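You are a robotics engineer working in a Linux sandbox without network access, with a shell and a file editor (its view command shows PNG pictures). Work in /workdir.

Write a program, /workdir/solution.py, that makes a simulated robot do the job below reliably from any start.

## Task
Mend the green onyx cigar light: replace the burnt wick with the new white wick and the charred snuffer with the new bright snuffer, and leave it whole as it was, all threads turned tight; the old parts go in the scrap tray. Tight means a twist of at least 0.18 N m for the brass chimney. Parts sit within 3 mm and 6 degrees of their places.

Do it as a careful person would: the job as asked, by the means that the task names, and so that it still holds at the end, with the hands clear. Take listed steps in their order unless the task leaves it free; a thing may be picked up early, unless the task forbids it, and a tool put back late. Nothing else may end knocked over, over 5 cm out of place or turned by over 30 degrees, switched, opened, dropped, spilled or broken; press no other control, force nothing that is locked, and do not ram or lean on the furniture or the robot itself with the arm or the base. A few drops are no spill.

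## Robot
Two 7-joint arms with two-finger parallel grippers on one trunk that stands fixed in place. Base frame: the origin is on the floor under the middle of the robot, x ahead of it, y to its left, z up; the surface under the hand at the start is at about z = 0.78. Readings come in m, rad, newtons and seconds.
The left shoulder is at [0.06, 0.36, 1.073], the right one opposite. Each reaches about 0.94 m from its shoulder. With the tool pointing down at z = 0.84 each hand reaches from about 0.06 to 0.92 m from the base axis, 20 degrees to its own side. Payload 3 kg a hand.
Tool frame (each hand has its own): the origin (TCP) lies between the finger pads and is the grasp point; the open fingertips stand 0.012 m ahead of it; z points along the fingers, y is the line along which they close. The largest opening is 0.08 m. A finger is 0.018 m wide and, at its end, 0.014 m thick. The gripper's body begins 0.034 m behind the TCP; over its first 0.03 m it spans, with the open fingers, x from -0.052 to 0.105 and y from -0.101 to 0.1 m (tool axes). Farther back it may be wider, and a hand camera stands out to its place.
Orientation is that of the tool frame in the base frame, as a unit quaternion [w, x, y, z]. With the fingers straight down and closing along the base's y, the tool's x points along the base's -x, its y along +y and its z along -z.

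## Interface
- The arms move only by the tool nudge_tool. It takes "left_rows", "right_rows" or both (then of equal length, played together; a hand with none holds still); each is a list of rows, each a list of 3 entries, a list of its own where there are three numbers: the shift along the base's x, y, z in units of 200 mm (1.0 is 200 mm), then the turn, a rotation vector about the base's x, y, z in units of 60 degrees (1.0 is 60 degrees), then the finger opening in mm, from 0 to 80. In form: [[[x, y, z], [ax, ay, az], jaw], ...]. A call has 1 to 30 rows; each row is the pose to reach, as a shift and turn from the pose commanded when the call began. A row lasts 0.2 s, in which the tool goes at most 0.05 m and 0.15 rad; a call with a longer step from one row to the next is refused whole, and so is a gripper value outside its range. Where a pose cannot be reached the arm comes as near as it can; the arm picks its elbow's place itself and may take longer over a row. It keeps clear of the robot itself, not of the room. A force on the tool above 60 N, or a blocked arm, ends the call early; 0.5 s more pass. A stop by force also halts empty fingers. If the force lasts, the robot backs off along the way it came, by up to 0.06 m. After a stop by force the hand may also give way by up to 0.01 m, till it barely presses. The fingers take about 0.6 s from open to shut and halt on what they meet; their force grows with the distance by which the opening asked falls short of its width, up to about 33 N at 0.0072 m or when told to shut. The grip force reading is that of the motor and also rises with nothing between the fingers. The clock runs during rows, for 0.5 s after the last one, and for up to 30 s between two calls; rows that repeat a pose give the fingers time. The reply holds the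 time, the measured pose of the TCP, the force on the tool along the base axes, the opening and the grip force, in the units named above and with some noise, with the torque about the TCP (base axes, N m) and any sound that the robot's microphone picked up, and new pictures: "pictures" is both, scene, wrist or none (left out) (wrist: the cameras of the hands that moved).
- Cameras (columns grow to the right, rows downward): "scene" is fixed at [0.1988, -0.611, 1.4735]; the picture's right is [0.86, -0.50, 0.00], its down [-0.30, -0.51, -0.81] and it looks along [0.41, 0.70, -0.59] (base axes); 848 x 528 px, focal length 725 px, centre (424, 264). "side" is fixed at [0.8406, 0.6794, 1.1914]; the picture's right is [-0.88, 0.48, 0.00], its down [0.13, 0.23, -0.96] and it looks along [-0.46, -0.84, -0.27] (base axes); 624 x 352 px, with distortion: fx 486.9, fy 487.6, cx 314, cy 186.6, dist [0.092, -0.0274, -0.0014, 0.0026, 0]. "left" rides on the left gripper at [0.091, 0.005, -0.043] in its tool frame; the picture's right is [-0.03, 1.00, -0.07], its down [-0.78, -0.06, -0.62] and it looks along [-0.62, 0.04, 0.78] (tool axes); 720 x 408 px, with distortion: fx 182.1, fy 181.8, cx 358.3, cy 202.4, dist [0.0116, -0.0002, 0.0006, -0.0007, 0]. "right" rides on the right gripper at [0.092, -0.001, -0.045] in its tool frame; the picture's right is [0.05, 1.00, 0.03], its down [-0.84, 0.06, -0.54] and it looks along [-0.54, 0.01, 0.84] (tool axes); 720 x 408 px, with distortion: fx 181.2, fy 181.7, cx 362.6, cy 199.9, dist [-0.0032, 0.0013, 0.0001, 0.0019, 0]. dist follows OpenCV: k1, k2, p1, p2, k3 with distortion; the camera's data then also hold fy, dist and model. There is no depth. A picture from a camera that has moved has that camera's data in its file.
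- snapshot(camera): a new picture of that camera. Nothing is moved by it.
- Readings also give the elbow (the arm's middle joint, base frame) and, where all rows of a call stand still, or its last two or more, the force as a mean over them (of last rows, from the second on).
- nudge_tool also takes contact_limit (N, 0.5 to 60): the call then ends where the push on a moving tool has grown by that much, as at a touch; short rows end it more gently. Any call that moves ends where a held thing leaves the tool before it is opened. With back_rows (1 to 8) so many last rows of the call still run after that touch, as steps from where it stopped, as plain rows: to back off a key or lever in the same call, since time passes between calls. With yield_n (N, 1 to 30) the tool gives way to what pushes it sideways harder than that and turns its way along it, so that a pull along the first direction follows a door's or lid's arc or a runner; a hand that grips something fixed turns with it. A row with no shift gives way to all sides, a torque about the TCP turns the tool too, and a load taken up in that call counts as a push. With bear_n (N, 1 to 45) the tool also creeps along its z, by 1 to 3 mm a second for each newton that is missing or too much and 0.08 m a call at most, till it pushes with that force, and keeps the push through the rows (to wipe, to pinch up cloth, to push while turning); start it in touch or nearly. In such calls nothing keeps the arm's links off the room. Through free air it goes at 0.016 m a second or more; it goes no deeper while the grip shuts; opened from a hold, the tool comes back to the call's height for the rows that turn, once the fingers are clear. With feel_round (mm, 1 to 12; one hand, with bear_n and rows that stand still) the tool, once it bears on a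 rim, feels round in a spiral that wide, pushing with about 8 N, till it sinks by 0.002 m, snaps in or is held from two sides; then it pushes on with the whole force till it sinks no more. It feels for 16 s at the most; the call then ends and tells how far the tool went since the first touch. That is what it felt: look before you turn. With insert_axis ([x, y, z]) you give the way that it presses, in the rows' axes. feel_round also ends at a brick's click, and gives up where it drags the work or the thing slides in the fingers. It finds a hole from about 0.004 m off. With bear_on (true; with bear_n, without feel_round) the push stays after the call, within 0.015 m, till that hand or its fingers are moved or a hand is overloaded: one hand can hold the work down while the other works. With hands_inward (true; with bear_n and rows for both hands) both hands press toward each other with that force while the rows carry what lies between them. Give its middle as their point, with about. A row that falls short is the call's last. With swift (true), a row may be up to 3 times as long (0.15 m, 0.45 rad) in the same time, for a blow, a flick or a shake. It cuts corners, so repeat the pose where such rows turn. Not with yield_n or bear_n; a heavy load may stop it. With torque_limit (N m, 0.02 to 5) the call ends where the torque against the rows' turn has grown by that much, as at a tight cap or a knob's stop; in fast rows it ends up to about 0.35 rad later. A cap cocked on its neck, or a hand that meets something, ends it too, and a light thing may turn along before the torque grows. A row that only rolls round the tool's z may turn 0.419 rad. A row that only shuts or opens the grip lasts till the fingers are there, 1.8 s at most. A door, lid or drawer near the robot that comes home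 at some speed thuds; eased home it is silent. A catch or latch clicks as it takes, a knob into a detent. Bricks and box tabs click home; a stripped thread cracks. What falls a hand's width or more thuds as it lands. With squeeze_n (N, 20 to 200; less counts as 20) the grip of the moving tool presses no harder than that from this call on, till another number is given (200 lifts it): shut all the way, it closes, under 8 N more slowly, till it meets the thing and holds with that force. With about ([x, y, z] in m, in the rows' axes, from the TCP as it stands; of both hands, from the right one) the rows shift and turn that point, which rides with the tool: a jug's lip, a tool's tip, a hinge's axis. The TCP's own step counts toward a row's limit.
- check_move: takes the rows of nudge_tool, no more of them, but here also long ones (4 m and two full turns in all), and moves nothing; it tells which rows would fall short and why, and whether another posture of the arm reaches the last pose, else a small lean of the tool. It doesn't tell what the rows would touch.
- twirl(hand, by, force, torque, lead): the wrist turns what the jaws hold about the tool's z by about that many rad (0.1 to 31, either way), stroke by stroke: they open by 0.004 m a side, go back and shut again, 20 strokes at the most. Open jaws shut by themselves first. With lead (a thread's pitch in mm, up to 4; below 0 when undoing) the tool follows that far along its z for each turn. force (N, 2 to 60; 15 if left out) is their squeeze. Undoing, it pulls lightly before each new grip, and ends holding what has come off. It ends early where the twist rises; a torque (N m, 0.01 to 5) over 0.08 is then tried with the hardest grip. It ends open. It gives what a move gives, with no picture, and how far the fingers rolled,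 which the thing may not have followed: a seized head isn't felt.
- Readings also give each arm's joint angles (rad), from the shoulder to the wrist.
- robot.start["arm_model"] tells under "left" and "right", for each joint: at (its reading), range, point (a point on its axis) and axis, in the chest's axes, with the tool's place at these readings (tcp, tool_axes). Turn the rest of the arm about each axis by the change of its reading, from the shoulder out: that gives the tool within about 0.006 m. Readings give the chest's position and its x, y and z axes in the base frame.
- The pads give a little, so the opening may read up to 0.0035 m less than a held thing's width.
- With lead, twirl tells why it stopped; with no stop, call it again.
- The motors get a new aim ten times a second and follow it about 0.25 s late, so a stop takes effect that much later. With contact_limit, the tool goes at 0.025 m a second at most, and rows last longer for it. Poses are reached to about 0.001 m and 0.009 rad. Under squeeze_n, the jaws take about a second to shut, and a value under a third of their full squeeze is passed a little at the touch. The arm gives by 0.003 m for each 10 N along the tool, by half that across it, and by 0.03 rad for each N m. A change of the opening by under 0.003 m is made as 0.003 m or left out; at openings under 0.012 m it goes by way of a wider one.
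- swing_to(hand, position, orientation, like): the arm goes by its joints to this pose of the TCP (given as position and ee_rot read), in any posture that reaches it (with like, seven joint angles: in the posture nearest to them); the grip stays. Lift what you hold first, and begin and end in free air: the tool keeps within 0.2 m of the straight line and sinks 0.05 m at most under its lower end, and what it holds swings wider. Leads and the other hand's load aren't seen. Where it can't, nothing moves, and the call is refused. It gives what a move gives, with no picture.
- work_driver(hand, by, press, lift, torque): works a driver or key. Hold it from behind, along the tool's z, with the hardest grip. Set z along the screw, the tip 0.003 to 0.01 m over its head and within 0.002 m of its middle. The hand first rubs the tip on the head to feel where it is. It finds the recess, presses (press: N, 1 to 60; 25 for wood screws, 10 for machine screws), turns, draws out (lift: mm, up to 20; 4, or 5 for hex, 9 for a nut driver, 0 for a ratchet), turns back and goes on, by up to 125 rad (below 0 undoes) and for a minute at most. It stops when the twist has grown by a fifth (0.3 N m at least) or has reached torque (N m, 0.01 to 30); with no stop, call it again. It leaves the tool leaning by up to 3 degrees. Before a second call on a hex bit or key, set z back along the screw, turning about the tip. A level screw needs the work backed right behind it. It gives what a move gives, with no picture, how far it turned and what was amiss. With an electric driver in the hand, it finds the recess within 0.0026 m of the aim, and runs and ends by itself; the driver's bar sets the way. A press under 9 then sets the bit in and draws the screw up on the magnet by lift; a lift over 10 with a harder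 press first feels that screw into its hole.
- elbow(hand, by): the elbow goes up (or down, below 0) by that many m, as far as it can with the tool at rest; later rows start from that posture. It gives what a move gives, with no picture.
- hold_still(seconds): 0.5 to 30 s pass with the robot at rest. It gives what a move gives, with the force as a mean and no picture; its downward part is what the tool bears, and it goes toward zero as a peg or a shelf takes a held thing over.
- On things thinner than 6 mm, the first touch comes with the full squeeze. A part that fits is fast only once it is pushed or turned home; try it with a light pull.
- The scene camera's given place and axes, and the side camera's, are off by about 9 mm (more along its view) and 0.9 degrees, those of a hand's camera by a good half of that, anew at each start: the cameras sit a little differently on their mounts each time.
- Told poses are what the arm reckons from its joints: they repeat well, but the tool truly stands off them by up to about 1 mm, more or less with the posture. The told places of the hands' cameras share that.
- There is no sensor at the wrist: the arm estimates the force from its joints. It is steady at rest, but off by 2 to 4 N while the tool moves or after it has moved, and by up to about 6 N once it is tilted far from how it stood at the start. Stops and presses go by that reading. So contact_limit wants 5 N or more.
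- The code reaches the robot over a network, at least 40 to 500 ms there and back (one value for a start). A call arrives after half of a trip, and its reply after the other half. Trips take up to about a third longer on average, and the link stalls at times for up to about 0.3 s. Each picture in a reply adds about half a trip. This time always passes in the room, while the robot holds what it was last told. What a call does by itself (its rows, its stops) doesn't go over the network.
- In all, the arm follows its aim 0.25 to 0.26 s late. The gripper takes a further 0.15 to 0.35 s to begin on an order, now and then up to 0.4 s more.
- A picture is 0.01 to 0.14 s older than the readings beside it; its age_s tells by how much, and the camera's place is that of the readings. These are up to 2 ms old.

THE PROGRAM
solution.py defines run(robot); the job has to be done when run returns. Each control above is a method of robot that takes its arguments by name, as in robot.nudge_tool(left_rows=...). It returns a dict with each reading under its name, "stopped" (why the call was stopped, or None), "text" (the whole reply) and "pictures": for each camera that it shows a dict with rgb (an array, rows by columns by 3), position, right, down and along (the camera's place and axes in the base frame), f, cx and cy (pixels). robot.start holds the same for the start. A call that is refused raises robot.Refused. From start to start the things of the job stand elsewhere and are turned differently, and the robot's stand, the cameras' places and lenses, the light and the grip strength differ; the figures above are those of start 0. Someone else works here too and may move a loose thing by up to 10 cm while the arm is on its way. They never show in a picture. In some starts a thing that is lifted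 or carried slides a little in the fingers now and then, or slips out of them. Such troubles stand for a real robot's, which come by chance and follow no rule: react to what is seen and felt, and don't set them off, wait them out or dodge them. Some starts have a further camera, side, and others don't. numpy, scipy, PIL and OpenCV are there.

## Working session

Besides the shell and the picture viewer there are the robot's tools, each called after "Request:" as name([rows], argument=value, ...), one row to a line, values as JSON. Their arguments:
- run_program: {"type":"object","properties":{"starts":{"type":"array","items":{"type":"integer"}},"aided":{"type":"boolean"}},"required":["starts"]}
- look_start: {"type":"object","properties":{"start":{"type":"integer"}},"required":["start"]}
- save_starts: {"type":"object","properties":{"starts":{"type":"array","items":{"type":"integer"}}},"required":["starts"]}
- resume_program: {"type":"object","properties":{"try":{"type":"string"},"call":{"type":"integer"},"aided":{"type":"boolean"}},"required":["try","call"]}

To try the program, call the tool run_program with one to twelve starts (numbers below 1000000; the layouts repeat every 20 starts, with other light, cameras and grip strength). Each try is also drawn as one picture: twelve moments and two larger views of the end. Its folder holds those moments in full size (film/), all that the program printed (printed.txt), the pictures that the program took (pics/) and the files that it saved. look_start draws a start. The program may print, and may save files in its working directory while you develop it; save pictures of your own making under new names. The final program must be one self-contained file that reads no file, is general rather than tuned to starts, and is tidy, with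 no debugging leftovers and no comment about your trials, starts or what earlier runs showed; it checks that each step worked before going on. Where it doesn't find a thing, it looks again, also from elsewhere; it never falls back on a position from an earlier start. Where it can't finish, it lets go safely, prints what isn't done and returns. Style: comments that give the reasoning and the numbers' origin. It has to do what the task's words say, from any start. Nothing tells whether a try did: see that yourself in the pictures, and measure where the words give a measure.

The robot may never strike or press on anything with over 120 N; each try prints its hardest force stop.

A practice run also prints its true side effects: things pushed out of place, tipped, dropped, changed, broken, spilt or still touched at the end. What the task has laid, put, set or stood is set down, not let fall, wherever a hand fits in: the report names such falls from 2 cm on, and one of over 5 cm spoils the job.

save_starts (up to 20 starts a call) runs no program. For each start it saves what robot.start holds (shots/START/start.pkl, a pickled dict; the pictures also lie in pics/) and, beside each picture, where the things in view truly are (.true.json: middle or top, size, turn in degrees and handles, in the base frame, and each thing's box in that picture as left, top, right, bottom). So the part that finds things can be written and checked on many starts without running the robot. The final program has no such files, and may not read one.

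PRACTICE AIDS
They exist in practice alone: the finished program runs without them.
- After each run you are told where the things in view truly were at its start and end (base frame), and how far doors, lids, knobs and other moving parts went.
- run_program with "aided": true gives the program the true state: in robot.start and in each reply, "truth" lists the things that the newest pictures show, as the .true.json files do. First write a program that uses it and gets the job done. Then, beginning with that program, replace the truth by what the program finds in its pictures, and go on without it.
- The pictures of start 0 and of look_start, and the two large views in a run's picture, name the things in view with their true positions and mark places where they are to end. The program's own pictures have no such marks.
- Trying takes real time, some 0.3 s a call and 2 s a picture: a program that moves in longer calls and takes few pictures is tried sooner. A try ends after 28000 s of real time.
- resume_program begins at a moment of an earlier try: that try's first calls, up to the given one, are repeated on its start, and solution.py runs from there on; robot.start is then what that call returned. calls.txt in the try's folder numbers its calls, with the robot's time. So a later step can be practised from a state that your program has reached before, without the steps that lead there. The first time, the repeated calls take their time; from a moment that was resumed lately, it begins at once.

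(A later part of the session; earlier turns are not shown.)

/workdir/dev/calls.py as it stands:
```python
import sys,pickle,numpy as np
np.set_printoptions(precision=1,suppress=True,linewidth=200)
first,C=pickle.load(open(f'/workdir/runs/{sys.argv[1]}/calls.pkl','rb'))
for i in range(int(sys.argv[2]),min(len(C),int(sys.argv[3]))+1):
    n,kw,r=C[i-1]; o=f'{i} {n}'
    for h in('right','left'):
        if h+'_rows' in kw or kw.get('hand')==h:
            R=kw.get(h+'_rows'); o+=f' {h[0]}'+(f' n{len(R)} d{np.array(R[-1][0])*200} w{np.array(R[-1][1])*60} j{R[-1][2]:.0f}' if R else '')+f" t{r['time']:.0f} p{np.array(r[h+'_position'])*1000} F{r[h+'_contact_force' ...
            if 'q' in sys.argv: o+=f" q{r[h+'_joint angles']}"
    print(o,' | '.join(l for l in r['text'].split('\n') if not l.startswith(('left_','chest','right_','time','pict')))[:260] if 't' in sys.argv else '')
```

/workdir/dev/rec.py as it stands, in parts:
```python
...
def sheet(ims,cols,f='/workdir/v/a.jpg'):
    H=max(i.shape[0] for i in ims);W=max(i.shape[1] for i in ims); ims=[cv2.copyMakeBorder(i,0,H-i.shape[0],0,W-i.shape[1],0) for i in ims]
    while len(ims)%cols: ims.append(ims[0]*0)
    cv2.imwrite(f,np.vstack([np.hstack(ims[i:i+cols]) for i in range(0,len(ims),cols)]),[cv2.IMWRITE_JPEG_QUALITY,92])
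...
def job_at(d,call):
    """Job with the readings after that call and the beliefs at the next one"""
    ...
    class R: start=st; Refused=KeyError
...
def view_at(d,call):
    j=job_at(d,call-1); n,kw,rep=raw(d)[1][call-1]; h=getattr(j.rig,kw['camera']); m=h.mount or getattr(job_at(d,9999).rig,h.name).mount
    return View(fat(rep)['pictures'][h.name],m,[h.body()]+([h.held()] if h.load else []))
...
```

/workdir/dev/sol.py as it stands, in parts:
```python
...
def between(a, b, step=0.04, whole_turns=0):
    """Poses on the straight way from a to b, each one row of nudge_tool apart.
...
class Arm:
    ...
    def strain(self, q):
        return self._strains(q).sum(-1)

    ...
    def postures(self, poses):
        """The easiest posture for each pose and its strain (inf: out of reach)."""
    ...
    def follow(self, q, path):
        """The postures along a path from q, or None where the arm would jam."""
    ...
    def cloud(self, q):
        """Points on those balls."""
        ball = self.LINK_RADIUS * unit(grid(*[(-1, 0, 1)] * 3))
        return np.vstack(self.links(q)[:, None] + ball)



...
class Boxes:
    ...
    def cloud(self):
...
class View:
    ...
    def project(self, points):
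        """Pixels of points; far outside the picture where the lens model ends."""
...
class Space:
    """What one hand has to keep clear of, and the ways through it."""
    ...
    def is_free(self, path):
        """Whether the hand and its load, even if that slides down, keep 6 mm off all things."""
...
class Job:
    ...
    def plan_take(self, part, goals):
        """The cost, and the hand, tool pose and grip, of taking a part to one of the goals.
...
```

```bash
cd /workdir; cat dev/rec.py dev/wrap.py dev/x_drop.py dev/build.py dev/sub.py dev/py dev/lg
```

```text
import sys,pickle,glob,time; sys.path.insert(0,'/workdir/dev')
from sol import *
def fat(rep):
    rep=dict(rep); rep['pictures']={k:{**p,'rgb':cv2.imdecode(p['rgb'],1)} for k,p in rep['pictures'].items()}; return rep
def load(d):
    """start, list of dict(call,cam,pic,tool,gap,truth)"""
    first,calls=pickle.load(open(f'/workdir/runs/{d}/calls.pkl','rb')); st=dict(first); T={t['name']:t for t in first.get('truth') or []}; S=[]
    for i,(n,kw,rep) in enumerate(calls):
        st.update(rep); T.update({t['name']:t for t in rep.get('truth') or []})
        for k,p in fat(rep)['pictures'].items():
            tool=Pose(st[k+'_position'],Rotation.from_quat(np.roll(st[k+'_ee_rot'],-1)).as_matrix()) if k in('left','right') else None
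            S.append(dict(call=i+1,cam=k,pic=p,tool=tool,gap=st.get(k+'_finger_gap'),truth=dict(T),st=dict(st)))
    return fat(first),S
def view(s,mount=None): return View(s['pic'],mount,[gripper(s['tool'],s['gap'])] if s['tool'] else [])
def sheet(ims,cols,f='/workdir/v/a.jpg'):
    H=max(i.shape[0] for i in ims);W=max(i.shape[1] for i in ims); ims=[cv2.copyMakeBorder(i,0,H-i.shape[0],0,W-i.shape[1],0) for i in ims]
    while len(ims)%cols: ims.append(ims[0]*0)
    cv2.imwrite(f,np.vstack([np.hstack(ims[i:i+cols]) for i in range(0,len(ims),cols)]),[cv2.IMWRITE_JPEG_QUALITY,92])
def overlay(v,things,size=360,screens=(),label='',pad=1.25):
    c=v.project(np.vstack([t.cloud() for t in things])); c=c[c[:,0]>-900]
    if not len(c): return np.zeros((size,size,3),'u1')
    m=(c.min(0)+c.max(0))/2; k=size/(np.ptp(c,axis=0).max()*pad)
    im=cv2.warpAffine(v.rgb[...,::-1],np.array([[k,0,size/2-k*m[0]],[0,k,size/2-k*m[1]]]),(size,size),flags=cv2.INTER_CUBIC)
    for t in things:
        P,_=t.edges(v.pose.p,[o for o in things if o is not t]+v.screens+list(screens))
        for p in (v.project(P)-m)*k+size/2: cv2.circle(im,tuple((p*8).astype(int)),8,(255,0,255),-1,cv2.LINE_AA,3)
    cv2.putText(im,str(label),(3,14),0,.5,(0,0,255),1); return im
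import os
def survey(d):
    """calibrated survey views of an x_survey run + truth bench"""
    st,S=load(d); T=S[-1]['truth']; b=Bench(); o=T['onyx cigar light body']; g=T['green job board']; s=max(g['size'])/403
    b.set_lighter(Pose([*o['centre'][:2],o['foot_top_z'][0]],turn((o['yaw']+90)*DEG*Z)),s); b.board.pose=Pose([*g['centre'][:2],o['foot_top_z'][0]],b.lighter.pose.R); b.board.scale=s
    f=f'/workdir/runs/{d}/mount.pkl'
    if not os.path.exists(f):
        M={k:find_mount([view(x) for x in S[i:i+6]],b.board.pose.p-.011*Z) for k,i in(('left',2),('right',8))}; pickle.dump({k:(m.p,m.R) for k,m in M.items()},open(f,'wb'))
    M={k:Pose(*m) for k,m in pickle.load(open(f,'rb')).items()}
    return b,[view(x,M[x['cam']]) for x in S[2:]],S[2:]
RUNS=[f'016_start{i}' for i in(0,1,2,5,7,12,13,19)]
def gridim(im,x0,y0,k,step=10,lab=2):
    """rows = first coord from x0, cols = second from y0, k px per mm"""
    im=np.ascontiguousarray(im.clip(0,255).astype('u1')); o=im.copy()
    for i in range(int(np.ceil(x0/step)),int((x0+im.shape[0]/k)/step)+1):
        r=int(round((i*step-x0)*k)); cv2.line(o,(0,r),(im.shape[1],r),(255,255,255),1)
    for i in range(int(np.ceil(y0/step)),int((y0+im.shape[1]/k)/step)+1):
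        r=int(round((i*step-y0)*k)); cv2.line(o,(r,0),(r,im.shape[0]),(255,255,255),1)
    im=cv2.addWeighted(im,.8,o,.2,0)
    for i in range(-400,400,step*lab):
        cv2.putText(im,str(i),(0,int((i-x0)*k)+4),0,.38,(0,0,255)); cv2.putText(im,str(i),(int((i-y0)*k)-10,10),0,.38,(0,0,255))
    return im
def refine(make,x,cases,rounds=2,free=None):
    """coordinate descent on profile numbers; cases = [[part,views,screens]]"""
    x=np.array(x,float)
    def put(x):
        L=make(x)
        for c in cases: c[0]=c[0].at(c[0].pose); c[0].shapes=(*c[0].shapes[:-1],L); c[0].lathe=L
    def cost(x):
        put(x); t=n=0
        for p,V,sc in cases:
            for v in V:
                P,px,nr,w=seen_edges([p],v,sc)
                if not len(P): continue
                k=v.focal[0]/np.linalg.norm(P.mean(0)-v.pose.p)*MM; win=max(1,.7*k); o,s=nearest_edges(v,px,nr,win); t+=(w*s*np.exp(-.5*(o/(.6*win))**2)).sum()*k; n+=w.sum()*k
        return -t/n
    for r in range(rounds):
        for i in free or range(len(x)):
            ds=np.array([-.8,-.4,-.2,0,.2,.4,.8])/(1+r*.5); cs=[cost(x+d*np.eye(len(x))[i])+.002*abs(d) for d in ds]; x[i]+=ds[np.argmin(cs)]
        print(round(cost(x),3),x)
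        for c in cases: c[0]=fit([c[0]],c[1],c[2],.001,(.003,.003,.0005),(.03,.03,.1))[0]
    return x

from functools import lru_cache
@lru_cache(2)
def raw(d): return pickle.load(open(f'/workdir/runs/{d}/calls.pkl','rb'))
def job_at(d,call):
    """Job with the readings after that call and the beliefs at the next one"""
    first,calls=raw(d); st=fat(first)
    class R: start=st; Refused=KeyError
    j=Job(R); b=j.bench
    for n,kw,rep in calls[:call]: j.rig.readings.update(rep)
    s=calls[min(call,len(calls)-1)][2]['state']; P=lambda p:p and Pose(*p); N={t.name:t for t in (b.board,b.tray,b.lighter,*b.parts)}
    for n,t in N.items(): t.pose,t.scale=P(s['things'][n][0]),s['things'][n][1]
    b.stack=[N[n] for n in s['stack']]
    for h in j.rig.hands:
        m,h.jaw,l=s['hands'][h.name]; h.mount=P(m); h.load=l and N[l[0]].at(P(l[1]))
    return j
def view_at(d,call):
    j=job_at(d,call-1); n,kw,rep=raw(d)[1][call-1]; h=getattr(j.rig,kw['camera']); m=h.mount or getattr(job_at(d,9999).rig,h.name).mount
    return View(fat(rep)['pictures'][h.name],m,[h.body()]+([h.held()] if h.load else []))
def shots(d,upto=9999): return [i+1 for i,c in enumerate(raw(d)[1][:upto]) if c[0]=='snapshot']
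def lines(d,key): return [(int(l[1:l.index(']')]),l.strip()) for l in open(f'/workdir/runs/{d}/log.txt') if key in l and l[0]=='[']
def path(d):
    """(call, hand, pose, gap) for every row"""
    first,calls=raw(d); st=dict(first)
    for i,(n,kw,rep) in enumerate(calls):
        for h in('right','left'):
            p=Pose(st[h+'_position'],Rotation.from_quat(np.roll(st[h+'_ee_rot'],-1)).as_matrix())
            for r in kw.get(h+'_rows',[]): yield i+1,h,Pose(p.p+np.array(r[0])*.2,turn(np.array(r[1])*60*DEG)@p.R),max(r[2]*MM,st[h+'_finger_gap'])
        st.update(rep)
import pickle, traceback, time as _time
np.set_printoptions(precision=2, suppress=True, linewidth=200)
_LOG=[]; _CALLS=[]; ECHO=True
def log(*a):
    s=f'[{len(_CALLS)}] '+' '.join(f'{x:.2f}' if isinstance(x,(float,np.floating)) else str(x) for x in a); _LOG.append(s)
    if ECHO: print(s)
def brief(r): return ' | '.join(l for l in r['text'].split('\n') if not l.startswith(('left_','chest','right_')))
def err(t):
    """estimate minus newest truth (mm), tilts"""
    if t is None or not t.pose: return ''
    name={'lighter':'onyx cigar light body','board':'green job board','collar':'steel wick collar','chimney':'brass chimney'}.get(t.name,t.name)
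    for i,c in enumerate(_CALLS[::-1]):
        for x in (c[2].get('truth') or []) if c[0]=='snapshot' else []:
            if x['name']==name:
                if hasattr(t,'lathe'): return f"E{(t.outer(t.lathe.top/2*Z)-x['centre'])/MM} tilt {t.pose.tilt/DEG:.0f}/{x['tilt']} age{i}"
                return f"E{(t.pose.p-[*x['centre'][:2],x['foot_top_z'][0]+(name[:5]=='green')*11.5*t.scale])/MM}"
    return ''
_JOBS=[]; _init=Job.__init__
def _init2(s,robot): _init(s,robot); _JOBS.append(s)
Job.__init__=_init2
def _state():
    if not _JOBS: return None
    j=_JOBS[-1]; b=j.bench; P=lambda p:p and (p.p,p.R)
    return dict(things={t.name:(P(t.pose),t.scale) for t in (b.board,b.tray,b.lighter,*b.parts)},stack=[p.name for p in b.stack],hands={h.name:(P(h.mount),h.jaw,h.load and (h.load.name,P(h.load.pose))) for h in j.rig.hands})
class _Rec:
    def __init__(s,r): s.r=r; s.start=r.start; s.Refused=r.Refused; s.first=s.slim(r.start)
    def slim(s,rep):
        rep=dict(rep); rep['pictures']={k:{**p,'rgb':cv2.imencode('.png',np.asarray(p['rgb']))[1]} for k,p in (rep.get('pictures') or {}).items()}; return rep
    def __getattr__(s,n):
        def f(**kw):
            try: rep=getattr(s.r,n)(**kw)
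            except s.Refused as e: log('REFUSED',n,e); raise
            _CALLS.append((n,kw,s.slim(rep))); _CALLS[-1][2]['state']=_state()
            if rep.get('stopped') or rep.get('heard'): log('  ->',n,str(rep.get('stopped'))[:110],rep.get('heard') or '')
            return rep
        return f
_run=globals().get('run')
def run(robot):
    global ECHO
    ECHO=False; r=_Rec(robot); t=_time.process_time()
    try: _run(r)
    except Exception: print('CRASH',traceback.format_exc()[-330:]); _LOG.append(traceback.format_exc())
    finally:
        log('cpu',_time.process_time()-t)
        open('log.txt','w').write('\n'.join(_LOG)+'\n'); pickle.dump((r.first,_CALLS),open('calls.pkl','wb'))
# dev only: lets parts fall during carries to exercise recovery
DROPS=globals().get('DROPS') or 3
_carry=Job.carry; _cross=Hand.cross; _G={}
def _carry2(self,hand,part,goals,over):
    if 'rng' not in _G:
        _G['rng']=np.random.default_rng(int(self.rig.robot.start['pictures']['scene']['rgb'].astype(int).sum())%100000)
        names=[('charred snuffer',0),('chimney',0),('collar',0),('burnt wick',0),('white wick',1),('collar',1),('chimney',1),('bright snuffer',1)]
        _G['todo']=[names[i] for i in _G['rng'].choice(8,DROPS,replace=False,p=np.array([1,2,1,1,1,1,2,1])/10)]; log('GREMLIN',_G['todo'])
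    key=(part.name,int(goals is seat_goals))
    if key in _G['todo']: _G['todo'].remove(key); _G['armed']=hand
    return _carry(self,hand,part,goals,over)
def _cross2(self,path):
    if _G.get('armed') is self:
        _G['armed']=None; n=_G['rng'].integers(1,len(path)+1); self.move(path[:n]); j=self.jaw; self.set_jaw(self.gap+.004); self.jaw=j
        log('GREMLIN drop',self.load.name,n,len(path)); raise Dropped('gremlin')
    return _cross(self,path)
Job.carry=_carry2; Hand.cross=_cross2
"""build.py [final] [extra.py]: src/*.py -> solution.py (dev build keeps '# DEV' lines and records replies)"""
import sys,glob
final='final' in sys.argv
s=''.join(open(f).read() for f in sorted(glob.glob('/workdir/src/*.py')))
if final: s=''.join(l for l in s.splitlines(True) if not l.rstrip().endswith('# DEV'))
else:
    for f in sys.argv[1:]: s+='\n\n'+open(f).read()
    s+='\n\n'+open('/workdir/dev/wrap.py').read()
    open('/workdir/dev/sol.py','w').write(s)
open('/workdir/solution.py','w').write(s); print(len(s.splitlines()),'lines')
def sub(f,a,b,n=1):
    import glob; f,=glob.glob(f'/workdir/src/{f}*.py')
    s=open(f).read(); assert s.count(a)>=1,(f,a); assert n==0 or s.count(a)==n,(f,a,s.count(a)); open(f,'w').write(s.replace(a,b))
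#!/bin/bash
# run a script from stdin or file with rec.* imported
cd /workdir; PYTHONPATH=/workdir/dev:$PYTHONPATH OMP_NUM_THREADS=1 OPENBLAS_NUM_THREADS=1 python3 "$@"
#!/bin/bash
# lg RUN [from-call] : compact log
awk -v f=${2:-0} '{c=substr($1,2)+0} c<f{next} /force on the tool changed/{next} / push /{n++; if(n%5) next} {print}' /workdir/runs/$1/log.txt | sed -e 's/  */ /g; s/\[ /[/g; s/ age0//; s/np.float64//g' | cut -c1-${3:-190}
```

```bash
cd /workdir; dev/lg 038_start40 0 170 | head -70
```

```text
[17] mount 2563 2109 [6.32 -3.04 6.8 ] [-0.02 0.31 -0.02] 0.42
[17] board 0.76 1.05 E[-0.77 0.12 -0.59]
[17] lighter 6 0.63 [0.11 -0.19 0.35] E[-1.45 0.15 -0.21]
[17] tray 0.83 E[-0.63 0.88 -0.26]
[17] bright snuffer [(0.68), (0.68), (0.56), (0.55)] E[-1.23 0.69 -0.43] tilt 0/0
[17] white wick [(0.7), (0.31), (0.24), (0.24)] E[-2.1 2.09 -0.43] tilt 91/90
[21] lighter 8 0.73 [0.1 0.04 0.15] E[-1.35 0.19 -0.06]
[21] plan charred snuffer right 4.77
[24] lighter 1 0.69 [0.44 -0.1 0. ] E[-0.92 0.1 -0.06]
[26] grip charred snuffer right pitch 22.00 off [-0.13 -0. -0.14] gap -1.09 [2.1 -0.7 0.9] G 45.2
[29] grip chimney left pitch 80.00 off [-0.47 0.49 -0.24] gap -1.49 [1.4 0.3 0.5] G 45.0
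[33] -> nudge_tool None pop
[40] GREMLIN [('white wick', 1), ('collar', 0), ('charred snuffer', 0)]
[44] GREMLIN drop charred snuffer 3 18
[44] TROUBLE gremlin
[51] lighter 2 0.56 [-1.61 -0.35 0. ] E[-1.53 -0.26 -0.06]
[51] seat charred snuffer [0.09 0.03 0.33 0.3 ] [-5.71 -0.54 6.77] 1.28 E[1.86 1.15 -0.02] tilt 1/0
[55] locate charred snuffer [0.57 0.44 0.05 0.25] 0.57 0.27 E[-0.81 -7.66 -80.7 ] tilt 0/0
[59] locate charred snuffer [0.58 0.46 0.4 0.53] 0.58 0.17 E[-10.93 -6.07 -81. ] tilt 0/0
[59] plan charred snuffer right inf
[59] plan charred snuffer left inf
[59] plan charred snuffer right inf
[59] plan charred snuffer left inf
[59] plan charred snuffer right inf
[59] plan charred snuffer left inf
[59] TROUBLE no hand can get at the charred snuffer
[65] lighter 2 0.58 [-0.09 0.63 0. ] E[-1.62 0.37 -0.06]
[65] seat charred snuffer [0.09 -0.01 0.08 -0.05] [0.01 -0.11 -0.4 ] 1.56 E[7.42 2.39 -7.19] tilt 2/0
[69] locate charred snuffer [0.08 0.5 0.38 0.47] 0.50 0.08 E[-0.82 -8.86 -79.33] tilt 56/0
[69] guess 0.49 E[-42.56 7.63 -105.92] tilt 87/0
[73] locate charred snuffer [0.24 0.3 0.34 0.32] 0.34 0.49 E[-49.02 4.56 -106.58] tilt 90/0
[73] guess 0.37 E[-2.02 23.28 -79.14] tilt 55/0
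[78] locate charred snuffer [0.51 0.13 0.09 0.01] 0.51 0.05 E[8.13 18.9 -80.83] tilt 0/0
[83] locate charred snuffer [0.49 0.29 0.29 0.31] 0.60 0.03 E[8.84 18.35 -80.95] tilt 0/0
[83] plan charred snuffer right inf
[83] plan charred snuffer left inf
[83] plan charred snuffer right inf
[83] plan charred snuffer left inf
[83] plan charred snuffer right inf
[83] plan charred snuffer left inf
[83] TROUBLE no hand can get at the charred snuffer
[90] lighter 2 0.57 [0.19 -0.69 0. ] E[-1.43 -0.31 -0.06]
[90] seat charred snuffer [0.06 0.05 0.25 0.22] [-4.66 0.02 6.68] 1.64 E[2.87 1.58 -0.11] tilt 2/0
[94] locate charred snuffer [0.06 0.05 0.18 0.06] 0.18 0.01 E[10.48 17.53 -83.14] tilt 89/0
[94] guess 0.41 E[8.19 16.72 -83.19] tilt 89/0
[100] locate charred snuffer [0.54 0.34 0.39 0.2 ] 0.54 0.09 E[12.2 20.17 -80.63] tilt 0/0
[105] locate charred snuffer [0.5 0.36 0.36 0.45] 0.50 0.09 E[13.81 19.08 -80.25] tilt 0/0
[105] guess 0.33 E[-49.34 23.84 -108.78] tilt 116/0
[109] locate charred snuffer [0.18 0.28 0.31 0.25] 0.31 0.33 E[-49.89 21.29 -106. ] tilt 90/0
[121] guess 0.35 E[-128.49 -69.35 -103.62] tilt 0/0
[125] locate charred snuffer [0.2 0.27 0.25 0.26] 0.27 0.29 E[-141.38 -77.43 -101.82] tilt 54/0
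[125] guess 0.32 E[-303.33 33.32 -115.62] tilt 0/0
[129] locate charred snuffer [-0.1 0.25 0.3 0.24] 0.30 0.22 E[-303.64 23.43 -117.95] tilt 86/0
[142] mount 1722 1383 [4.05 -0.34 1.77] [0.13 -0.27 0.13] 0.79
[142] guess 0.39 E[-285.35 -25.57 -114.22] tilt 52/0
[148] locate charred snuffer [0.09 0.12 0. 0.08] 0.12 -0.11 E[-285.13 -17.88 -115.59] tilt 58/0
[148] guess 0.32 E[-161.42 53.06 -106.41] tilt 124/0
[154] locate charred snuffer [0.23 0.12 0.15 0.26] 0.26 0.32 E[-153.89 48.18 -104.82] tilt 119/0
[154] TROUBLE the charred snuffer was not found
[169] guess 0.35 E[-128.53 -68.59 -103.16] tilt 0/0
[173] locate charred snuffer [0.21 0.25 0.25 0.25] 0.25 0.29 E[-141.7 -77.13 -101.77] tilt 55/0
[173] guess 0.32 E[-306.86 154.37 -118.2 ] tilt 88/0
[177] locate charred snuffer [0.07 0.14 0.11 0.06] 0.14 -0.05 E[-310.96 157.11 -113.76] tilt 54/0
[177] guess 0.31 E[-300.53 27.1 -114.44] tilt 54/0
[181] locate charred snuffer [0.03 0.05 0.14 0.1 ] 0.14 -0.06 E[-301.6 19.49 -117.83] tilt 88/0
[194] guess 0.38 E[-285.2 -19.79 -114.51] tilt 54/0
[200] locate charred snuffer [0.02 0.14 0.03 0.07] 0.14 -0.07 E[-285.69 -13.02 -114.9 ] tilt 57/0
[200] TROUBLE the charred snuffer was not found
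[214] guess 0.35 E[-128.62 -69.56 -103.75] tilt 0/0
[218] locate charred snuffer [0.22 0.27 0.24 0.26] 0.27 0.28 E[-141.44 -77.32 -101.63] tilt 54/0
```

```bash
cd /workdir; dev/lg 038_start32 140 170 | head -40; echo; dev/lg 038_start6 215 170 | head -50
```

```text
[141] held white wick E[-0.55 0.24 0.23] tilt 0/2
[144] insert white wick [-0.25 0.34 -0.12] [2.3 5.1 1.9]
[150] lighter 2 0.62 [-0.07 -0.26 0. ] E[0.21 -0.39 1.38]
[150] seat white wick [0.26 0.06 0. 0.02] [-0.61 0.3 0.47] 0.30 E[-0.4 -0.06 0.74] tilt 0/0
[150] absent collar [0.05, -0.03, -0.13]
[154] locate collar [0.04 -0. ] 0.04 0.03 E[-54.28 -56.15 1.2 ] tilt 0/0
[154] guess 0.59 E[-0.68 -0.24 0.47] tilt 0/0
[158] locate collar [0.71 0.53] 0.81 0.09 E[-0.32 -0.24 0.58] tilt 0/0
[158] plan collar right inf
[158] plan collar left inf
[158] plan collar right inf
[158] plan collar left inf
[158] plan collar right 5.32
[160] confirm collar -0.20 [-0.01 0. 0.02] E[-0.34 -0.23 0.61] tilt 0/0 age2
[160] TROUBLE the collar is not where it was
[166] locate collar [0.56 0.35] 0.66 -0.13 E[0.14 0.28 0.14] tilt 0/0
[166] absent collar [0.05, -0.03, -0.13]
[171] locate collar [0.79 0.56] 0.88 0.12 E[0.1 -0.18 0.12] tilt 0/0
[171] plan collar right inf
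[171] plan collar left inf
[171] plan collar right inf
[171] plan collar left inf
[171] plan collar right 7.76
[173] confirm collar -0.22 [-0. -0. -0.01] E[0.1 -0.18 0.12] tilt 0/0 age2
[173] TROUBLE the collar is not where it was
[179] locate collar [0.75 0.62] 0.85 0.11 E[-0.38 -0.23 0.46] tilt 0/0
[179] absent collar [0.05, -0.03, -0.13]
[183] locate collar [0.72 0.58] 0.82 0.11 E[-0.27 -0.27 0.62] tilt 0/0
[183] plan collar right inf
[183] plan collar left inf
[183] plan collar right inf
[183] plan collar left inf
[183] plan collar right 9.14
[183] plan collar left 5.09
[185] confirm collar -0.22 [-0.02 0. 0.04] E[-0.29 -0.27 0.66] tilt 0/0 age2
[185] TROUBLE the collar is not where it was
[191] locate collar [0.53 0.55] 0.63 -0.15 E[0.1 0.25 0.11] tilt 0/0
[191] absent collar [0.05, -0.03, -0.13]
[196] locate collar [0.78 0.55] 0.87 0.13 E[-0.16 -0.04 0.46] tilt 0/0
[196] plan collar right inf

[217] held white wick E[0.02 -0.52 0.07] tilt 90/92
[219] set down -0.58 [0. 1.2 0.8]
[222] confirm white wick 0.81 [1.12 0.37 -0.05] E[-0.06 -0.06 0.8 ] tilt 87/90
[226] locate white wick [0.03 0.81] 0.91 0.73 E[0.25 -0.08 0.22] tilt 89/90
[226] plan white wick right 7.37
[228] confirm white wick 0.73 [-0.02 -0.01 -0.12] E[0.22 -0.09 0.13] tilt 89/90
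[230] grip white wick right pitch 80.00 off [-0.11 -0.31 -0.31] gap -0.93 [-0.4 1.9 1.1] G 59.3
[231] swing
[233] -> nudge_tool None thud
[233] GREMLIN drop white wick 5 7
[233] TROUBLE gremlin
[236] swing
[238] TROUBLE the right hand found no way
[244] locate white wick [0.06 0.85] 0.94 0.71 E[-0.12 -0.03 0.64] tilt 90/90
[244] absent white wick [0.11, 0.19, 0.05]
[248] locate white wick [0.06 0.84] 0.94 0.75 E[-0.09 0.08 0.58] tilt 90/90
[248] plan white wick right 9.59
[248] plan white wick left 9.71
[248] plan white wick right 5.41
[248] plan white wick right 3.32
[248] swing
[250] TROUBLE the right hand found no way
[256] locate white wick [0.15 0.84] 0.93 0.73 E[-0.07 0.08 0.55] tilt 90/90
[256] absent white wick [0.11, 0.19, 0.05]
[260] locate white wick [-0.02 0.84] 0.94 0.72 E[-0.02 -0.04 0.58] tilt 90/90
[260] plan white wick right 11.15
[260] plan white wick left 9.27
[260] plan white wick right 5.40
[260] plan white wick right 3.30
[260] swing
[262] TROUBLE the right hand found no way
[268] locate white wick [0. 0.84] 0.94 0.75 E[-0.09 -0.05 0.9 ] tilt 90/90
[268] absent white wick [0.11, 0.19, 0.05]
[272] locate white wick [0.11 0.85] 0.94 0.73 E[0.15 0.11 0.48] tilt 90/90
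[272] plan white wick right 12.57
[272] plan white wick left 10.38
[272] plan white wick right 5.37
[272] plan white wick right 3.28
[274] confirm white wick 0.84 [-0.16 -0.01 -0.13] E[0. 0.09 0.38] tilt 90/90
[276] grip white wick right pitch 75.00 off [0.54 0.08 -0.34] gap -0.93 [-0.3 1.9 1.2] G 58.9
[279] held white wick E[-0.52 0.18 0.63] tilt 90/90
[281] set down -0.72 [0.6 3.4 1.3]
[284] confirm white wick 0.82 [-0.12 0.82 -0.28] E[-0.64 0.91 0.78] tilt 91/90
[289] locate white wick [-0.02 0.81] 0.91 0.66 E[-0.31 0.55 0.49] tilt 90/90
[289] plan white wick right inf
[289] plan white wick left 10.48
[289] plan white wick right 5.69
[289] plan white wick right 2.07
[292] confirm white wick 0.61 [0.02 -0.24 -0.12] E[-0.27 0.32 0.35] tilt 90/90
[294] grip white wick right pitch 90.00 off [-0.27 0.8 0.16] gap -0.63 [0.4 1.3 1. ] G 58.8
```

```bash
cd /workdir; dev/lg 038_start32 196 170 | head -24; cat > /tmp/a.py <<'E'
from rec import *
d='038_start32'
ims=[]
for c in (158,160,173,185,198):
    j=job_at(d,c-1); v=view_at(d,c); p=job_at(d,159).bench.collar
    im=v.rgb[...,::-1].copy()
    for q in v.project(p.cloud()): cv2.circle(im,tuple(q.astype(int)),1,(255,0,255),-1)
    ims.append(im)
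sheet(ims[:4],2)
E
dev/py /tmp/a.py
```

```text
[196] locate collar [0.78 0.55] 0.87 0.13 E[-0.16 -0.04 0.46] tilt 0/0
[196] plan collar right inf
[196] plan collar left inf
[196] plan collar right inf
[196] plan collar left inf
[196] plan collar right 11.37
[196] plan collar left 5.29
[198] confirm collar -0.22 [0.01 -0. 0.07] E[-0.15 -0.04 0.53] tilt 0/0 age2
[198] TROUBLE the collar is not where it was
[204] locate collar [0.74 0.61] 0.84 0.13 E[-0.32 0.1 0.65] tilt 0/0
[204] absent collar [0.05, -0.03, -0.13]
[208] locate collar [0.74 0.59] 0.84 0.11 E[-0.12 -0.12 0.71] tilt 0/0
[208] plan collar right inf
[208] plan collar left inf
[208] plan collar right inf
[208] plan collar left inf
[208] plan collar right 5.89
[210] confirm collar 0.57 [0.18 -0. -0.24] E[0.06 -0.13 0.47] tilt 0/0
[212] grip collar right pitch 9.33 off [0.33 -0.65 -0.11] gap -0.59 [-0.6 0.8 1.5] G 65.2
[215] held collar E[-0.11 -0.96 0.78] tilt 0/0
[217] set down -0.73 [-0.1 0.4 1.5]
[220] confirm collar 0.59 [0.44 0.4 -0.09] E[1.07 0.39 1.03] tilt 0/0
[225] locate collar [0.68 0.44] 0.78 0.02 E[0.63 0.09 0.29] tilt 0/0
[225] plan collar right 2.20
```

View /workdir/v/a.jpg

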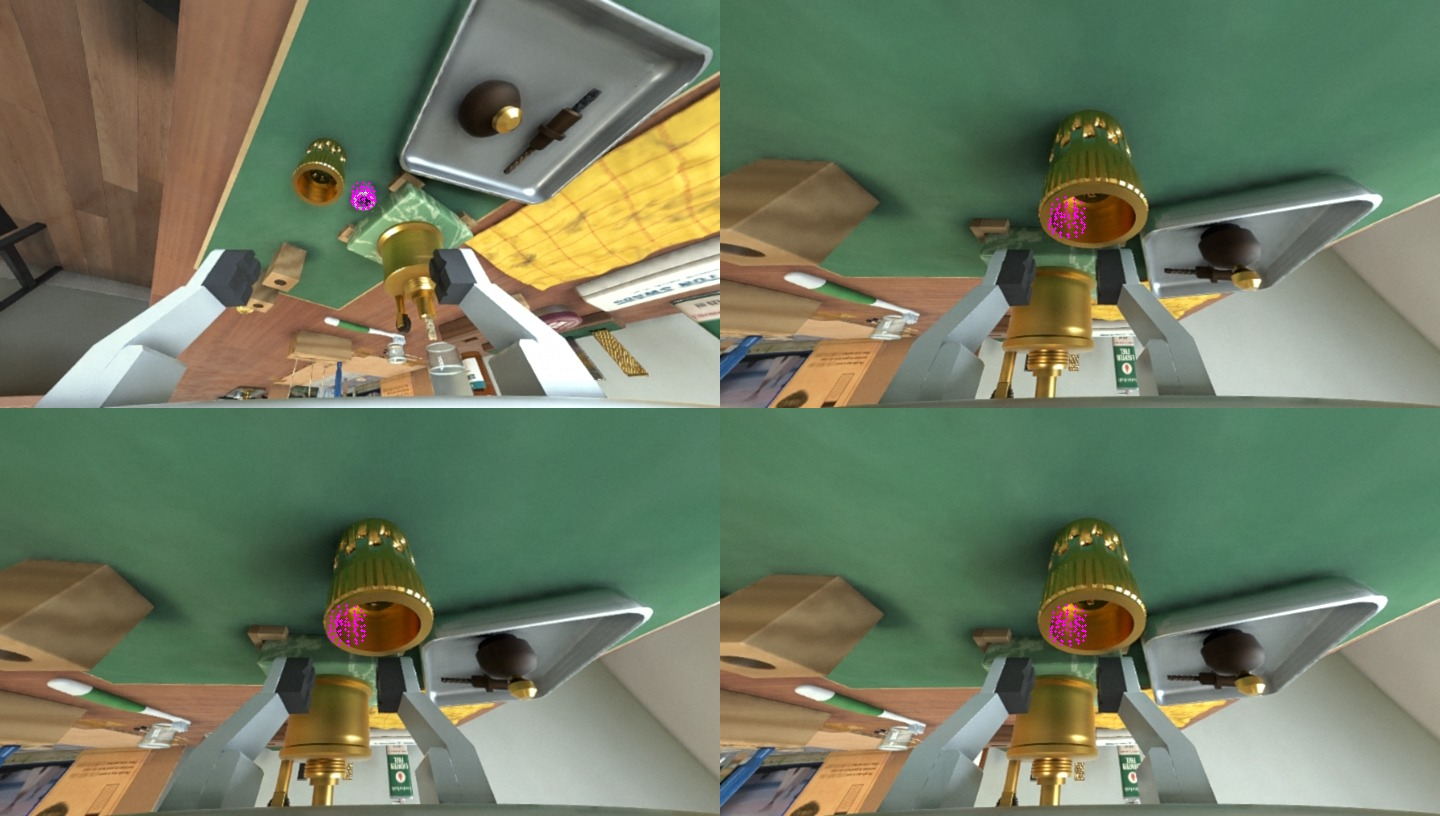

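```bash
cd /workdir; python3 dev/calls.py 038_start6 229 250 | cut -c1-220; cat > /tmp/a.py <<'E'
from rec import *
d='038_start6'
j=job_at(d,248); b=j.bench; p=b.new_wick; h=j.rig.right
print(p.pose.p,p.pose.axis,b.board.pose.p)
cost,(hand,pose,grip)=j.plan_take(p,parking_goals)
print(cost,hand.name,pose.p,pose.axis, pose.R[:,0])
cost,(hand,pose2,grip)=j.plan_take(p,seat_goals)
print(cost,hand.name,pose2.p,pose2.axis, pose2.R[:,0])
for pose in (pose,pose2):
  goal=pose+(p.top+.03-pose.p[2])*Z
  for call in (248,250):
    j=job_at(d,call); h=j.rig.right; sp=Space(b,h); arm=h.arm; start=h.pose; now=h.joints
    (easiest,),(strain,)=arm.postures([goal]); print('goal q',easiest,strain,'now',now)
    for rise in (0,.06,.2):
        level = min(start.p[2], goal.p[2]) + rise
        a, bb = (q + max(0, level - q.p[2]) * Z for q in (start, goal))
        for w in (0,1,-1):
            path = between(start, a) + between(a, bb, 0.04, w) + between(bb, goal); P=arm.follow(now,path)
            print(call,rise,w,P and (P[-1],arm.strain(P[-1]),max(map(sp.exposure,path,P)),sp.is_free([a]+between(a,bb,.01,w)),all(map(sp.links_clear,P))))
E
dev/py /tmp/a.py
```

```text
229 nudge_tool r n11 d[  0.4  -0.1 -30.8] w[-0.   0.2 -0.1] j20 t587 p[ 487.3 -214.   768.2] F[-0.1, 1.8, 1.4] g20.2/0.0 
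230 nudge_tool r n1 d[0. 0. 0.] w[0. 0. 0.] j0 t588 p[ 487.3 -214.   768.1] F[-0.4, 1.9, 1.1] g9.1/59.3 
231 nudge_tool r n4 d[ 0.  0. 12.] w[0. 0. 0.] j0 t590 p[ 487.8 -213.9  780.8] F[-1.1, 1.7, 0.2] g9.1/59.7 
232 nudge_tool r n5 d[  0.    0.  188.2] w[0. 0. 0.] j0 t597 p[ 487.3 -213.9  969.3] F[-0.5, 1.6, 1.1] g9.1/58.9 
233 nudge_tool r n1 d[0. 0. 0.] w[0. 0. 0.] j13 t599 p[ 487.3 -213.6  968.9] F[-0.3, 1.6, 1.9] g13.2/0.1 
234 nudge_tool r n1 d[0. 0. 0.] w[0. 0. 0.] j23 t600 p[ 487.3 -213.6  968.9] F[-0.3, 1.7, 1.9] g23.0/0.0 
235 nudge_tool r n2 d[0. 0. 0.] w[0. 0. 0.] j23 t601 p[ 487.3 -213.6  968.9] F[-0.3, 1.6, 1.9] g23.0/0.0 
236 elbow r t603 p[ 487.3 -213.6  968.8] F[0.3, 2.0, 1.8] g23.0/0.0 
237 nudge_tool r n3 d[ 0.   0.  75.5] w[0. 0. 0.] j80 t605 p[ 487.5 -213.6 1044. ] F[0.0, 2.2, 0.4] g79.9/0.1 
238 swing_to r t610 p[ 339.6 -400.1 1122.6] F[0.5, 3.3, 1.7] g79.9/0.1 
239 nudge_tool r n1 d[0. 0. 0.] w[0. 0. 0.] j80 t612 p[ 339.6 -400.1 1122.6] F[0.4, 3.1, 1.6] g79.9/0.1 
240 nudge_tool r n2 d[0. 0. 0.] w[0. 0. 0.] j80 t613 p[ 339.6 -400.1 1122.6] F[0.4, 3.2, 1.7] g79.9/0.0 
241 nudge_tool r n14 d[ 171.3  183.4 -308. ] w[ 0.1 -0.1 30.1] j80 t618 p[ 511.4 -216.6  815.4] F[0.0, 1.0, 1.4] g79.9/0.0 
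242 snapshot 
243 nudge_tool r n14 d[-35.5  12.3  -0.8] w[-0.2  0.1 89.9] j80 t622 p[ 475.7 -204.6  813.7] F[0.0, 0.7, 2.1] g79.9/0.0 
244 snapshot 
245 nudge_tool r n4 d[-0.1 -0.1  0.6] w[ 0.4 -0.1  0.1] j80 t625 p[ 475.7 -204.5  814.6] F[-0.6, 2.0, 1.2] g79.9/0.0 
246 snapshot 
247 nudge_tool r n14 d[ 35.  -12.5  -0.3] w[ -0.3   0.1 -89.7] j80 t629 p[ 510.7 -217.2  813.7] F[-0.8, 1.6, 1.4] g79.9/0.0 
248 snapshot 
249 nudge_tool r n7 d[  0.    0.  230.6] w[0. 0. 0.] j20 t637 p[ 511.1 -216.7 1045.2] F[-0.9, 2.7, 0.9] g20.2/0.0 
250 swing_to r t639 p[ 339.7 -400.5 1122.5] F[-1.0, 2.9, 1.9] g20.2/0.1 
[ 0.49 -0.26  0.76] [ 0.01  1.   -0.  ] [ 0.48 -0.06  0.75]
[0] plan white wick right 5.41
5.408491374041429 right [ 0.49 -0.21  0.77] [-0.01 -0.26 -0.97] [-0.01 -0.97  0.26]
[0] plan white wick right 9.59
[0] plan white wick left 9.71
9.59085652720874 right [ 0.49 -0.21  0.77] [-0.   -0.18 -0.98] [ 0.01  0.98 -0.18]
goal q [ 0.39  0.33 -0.03  2.45 -0.49  0.52 -0.75] 0.013079541185212259 now [ 0.12  0.3   0.16  2.48 -0.14  0.37 -0.12]
248 0 0 (array([ 0.19,  0.33,  0.16,  2.44, -0.6 ,  0.55, -0.67]), np.float64(0.03000205314895108), np.float64(0.32686485924047665), False, True)
248 0 1 None
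248 0 -1 None
248 0.06 0 (array([ 0.16,  0.34,  0.19,  2.44, -0.61,  0.56, -0.66]), np.float64(0.03684954829693378), np.float64(0.26976245109986025), True, True)
248 0.06 1 None
248 0.06 -1 None
248 0.2 0 (array([ 0.16,  0.34,  0.19,  2.44, -0.61,  0.55, -0.66]), np.float64(0.035906078527920965), np.float64(0.23982745149327378), True, True)
248 0.2 1 None
248 0.2 -1 None
goal q [ 0.39  0.33 -0.03  2.45 -0.49  0.52 -0.75] 0.013079541185212259 now [-0.13 -0.91 -0.01  2.7  -0.01  1.35 -0.13]
250 0 0 (array([ 0.18,  0.34,  0.17,  2.44, -0.6 ,  0.55, -0.67]), np.float64(0.03321918804208099), np.float64(1.1727666720203778), True, True)
250 0 1 None
250 0 -1 None
250 0.06 0 (array([ 0.22,  0.33,  0.14,  2.44, -0.58,  0.55, -0.68]), np.float64(0.0265026880816196), np.float64(0.23982745149327378), True, True)
250 0.06 1 None
250 0.06 -1 None
250 0.2 0 (array([ 0.27,  0.33,  0.09,  2.44, -0.56,  0.54, -0.7 ]), np.float64(0.019795554600885654), np.float64(0.23982745149327378), True, True)
250 0.2 1 None
250 0.2 -1 None
goal q [ 1.25  0.47 -0.78  2.48  0.42  0.44  1.71] 0.535469015972492 now [ 0.12  0.3   0.16  2.48 -0.14  0.37 -0.12]
248 0 0 None
248 0 1 None
248 0 -1 None
248 0.06 0 None
248 0.06 1 None
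248 0.06 -1 None
248 0.2 0 None
248 0.2 1 None
248 0.2 -1 None
goal q [ 1.25  0.47 -0.78  2.48  0.42  0.44  1.71] 0.535469015972492 now [-0.13 -0.91 -0.01  2.7  -0.01  1.35 -0.13]
250 0 0 None
250 0 1 None
250 0 -1 None
250 0.06 0 None
250 0.06 1 None
250 0.06 -1 None
250 0.2 0 None
250 0.2 1 None
250 0.2 -1 None
```

```bash
cd /workdir; cat dev/stats.py; grep -h "locate" runs/03[678]_*/log.txt | grep -E "snuffer|wick" | python3 -c "
import sys,re,numpy as np,collections
D=collections.defaultdict(list)
for l in sys.stdin:
    m=re.search(r'locate (\w+ \w+) \[.*?\] (\S+) (\S+) E\[(.*?)\]',l)
    if m: D[m[1],np.linalg.norm(np.array(m[4].split(),float))<6].append((float(m[2]),float(m[3])))
for k,v in sorted(D.items()):
    v=np.array(v); print(k,len(v),'score',np.percentile(v[:,0],[0,10,50,90,100]).round(2),'tone',np.percentile(v[:,1],[0,10,50,90,100]).round(2))
"; grep -h "locate bright" runs/038_start40/log.txt
```

```text
import glob,re,sys,numpy as np
key=sys.argv[1]; R={}
for f in sorted(sum((glob.glob(f'/workdir/runs/{p}*/log.txt') for p in sys.argv[2:]),[])):
    for l in open(f):
        m=re.match(r'\[(\d+)\] locate ([a-z ]+) \[.*?\] (\S+) (\S+) E\[(.*?)\] tilt (\d+)/(\d+)',l) if key=='locate' else re.match(r'\[(\d+)\] confirm ([a-z ]+) (\S+) ()\[.*?\] E\[(.*?)\] tilt (\d+)/(\d+)',l)
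        if m:
            e=np.linalg.norm(np.array(m[5].split(),float)); dt=abs(int(m[6])-int(m[7])); dt=min(dt,abs(180-dt)) if m[2] in('collar','chimney') else dt
            R.setdefault((m[2],'ok' if e<3.5 and dt<10 else 'near' if e<15 else 'FALSE'),[]).append((float(m[3]),f[15:-8].replace('start','')+':'+m[1]))
for k,v in sorted(R.items()):
    v.sort(reverse=k[1]!='ok'); print(k,len(v),'med',np.median([a for a,_ in v]).round(2),' '.join(f'{a}@{b}' for a,b in v[:5]))
('bright snuffer', np.False_) 5 score [0.02 0.06 0.2  0.65 0.74] tone [0.   0.01 0.08 0.7  0.75]
('bright snuffer', np.True_) 39 score [0.74 0.79 0.96 1.05 1.09] tone [0.18 0.38 0.7  0.77 0.87]
('burnt wick', np.True_) 21 score [0.7  0.74 0.87 0.99 1.05] tone [0.43 0.71 1.   1.32 1.57]
('charred snuffer', np.False_) 31 score [0.09 0.13 0.28 0.56 0.6 ] tone [-0.11 -0.06  0.16  0.33  0.52]
('charred snuffer', np.True_) 27 score [0.47 0.86 1.08 1.14 1.17] tone [0.73 0.9  1.05 1.14 1.21]
('white wick', np.False_) 2 score [0.06 0.06 0.08 0.1  0.11] tone [0.   0.   0.01 0.02 0.02]
('white wick', np.True_) 63 score [0.72 0.79 0.9  0.94 0.98] tone [0.3  0.49 0.68 0.78 0.88]
[528] locate bright snuffer [0.85 0.54 0.51 0.56] 0.95 0.50 E[-1.13  0.5  -0.44] tilt 0/0 age0
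[547] locate bright snuffer [0.99 0.75 0.57 0.6 ] 1.09 0.73 E[-0.75  0.76 -0.69] tilt 1/0 age0
[556] locate bright snuffer [0.01 0.02 0.01 0.01] 0.02 -0.00 E[-19.71 -70.44   1.45] tilt 58/0 age0
[560] locate bright snuffer [0.98 0.65 0.63 0.65] 1.08 0.72 E[-0.92  0.06 -0.69] tilt 0/0 age0
[597] locate bright snuffer [0.37 0.87 0.59 0.6 ] 0.98 0.77 E[-1.41 -0.21 -0.87] tilt 57/57 age0
[605] locate bright snuffer [0.52 0.86 0.54 0.61] 0.96 0.72 E[-1.42 -0.11 -0.79] tilt 57/57 age0
[617] locate bright snuffer [0.41 0.49 0.49 0.51] 0.51 0.63 E[ -7.17 -14.82  -0.59] tilt 114/118 age0
[622] locate bright snuffer [0.58 0.81 0.73 0.97] 0.97 0.71 E[-1.12 -0.07 -0.04] tilt 118/118 age0
[646] locate bright snuffer [0.59 0.74 0.63 0.67] 0.74 0.75 E[-9.56 -0.39 -0.27] tilt 53/57 age0
[654] locate bright snuffer [0.53 0.96 0.68 0.77] 0.96 0.77 E[-1.47  0.02 -1.12] tilt 57/57 age0
[662] locate bright snuffer [0.17 0.2  0.2  0.19] 0.20 0.02 E[-84.83 -36.95  -3.94] tilt 84/57 age0
```

```bash
cd /workdir; python3 dev/stats.py locate 036 037 038; grep -H "locate charred.* 0.47 " runs/03[678]*/log.txt | cut -c1-200; grep -H "locate bright.* 0.65 0" runs/03[678]*/log.txt | cut -c1-200
```

```text
('bright snuffer', 'FALSE') 4 med 0.16 0.51@38_40:617 0.2@38_40:662 0.11@38_21:318 0.02@38_40:556
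('bright snuffer', 'near') 1 med 0.74 0.74@38_40:646
('bright snuffer', 'ok') 39 med 0.96 0.74@36_7:232 0.76@38_21:343 0.77@37_17:264 0.77@37_4:242 0.79@37_4:260
('burnt wick', 'ok') 21 med 0.87 0.7@37_14:286 0.72@37_13:296 0.74@38_32:382 0.76@36_14:302 0.77@37_18:301
('charred snuffer', 'FALSE') 31 med 0.28 0.6@38_40:83 0.58@38_40:59 0.57@38_40:55 0.56@38_6:53 0.54@38_40:100
('charred snuffer', 'near') 1 med 0.47 0.47@38_21:53
('charred snuffer', 'ok') 26 med 1.08 0.86@38_21:59 0.86@38_21:65 0.86@38_6:101 0.95@38_6:461 0.96@38_21:84
('chimney', 'FALSE') 2 med 0.18 0.23@38_21:236 0.12@38_25:252
('chimney', 'near') 1 med 0.32 0.32@38_40:466
('chimney', 'ok') 32 med 1.0 0.82@38_40:470 0.9@37_13:191 0.9@38_21:244 0.94@38_21:240 0.96@36_14:203
('collar', 'FALSE') 4 med 0.02 0.06@37_17:168 0.04@38_32:154 -0.0@38_40:381 -0.01@38_21:150
('collar', 'ok') 35 med 0.75 0.6@37_13:170 0.6@37_16:147 0.63@38_32:191 0.64@36_16:164 0.66@38_32:166
('white wick', 'FALSE') 2 med 0.08 0.11@38_23:168 0.06@36_16:123
('white wick', 'ok') 63 med 0.9 0.72@36_19:121 0.72@37_3:126 0.72@37_3:146 0.72@38_23:131 0.74@37_18:146
runs/037_start16/log.txt:[287] locate charred snuffer [0.98 0.7  0.6  0.65] 1.08 0.99 E[ 0.1   0.47 -0.94] tilt 0/0 age0
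runs/038_start21/log.txt:[53] locate charred snuffer [0.37 0.47 0.43 0.41] 0.47 1.02 E[0.79 4.03 1.1 ] tilt 60/0 age0
runs/037_start18/log.txt:[247] locate bright snuffer [0.89 0.65 0.53 0.57] 0.99 0.66 E[ 0.5  -0.61  0.06] tilt 0/0 age0
runs/037_start8/log.txt:[233] locate bright snuffer [0.91 0.65 0.53 0.64] 1.01 0.64 E[ 0.69 -0.23  0.75] tilt 0/0 age0
runs/038_start21/log.txt:[322] locate bright snuffer [0.55 0.65 0.66 0.8 ] 0.90 0.70 E[ 0.58  0.32 -0.2 ] tilt 117/118 age0
runs/038_start40/log.txt:[560] locate bright snuffer [0.98 0.65 0.63 0.65] 1.08 0.72 E[-0.92  0.06 -0.69] tilt 0/0 age0
```

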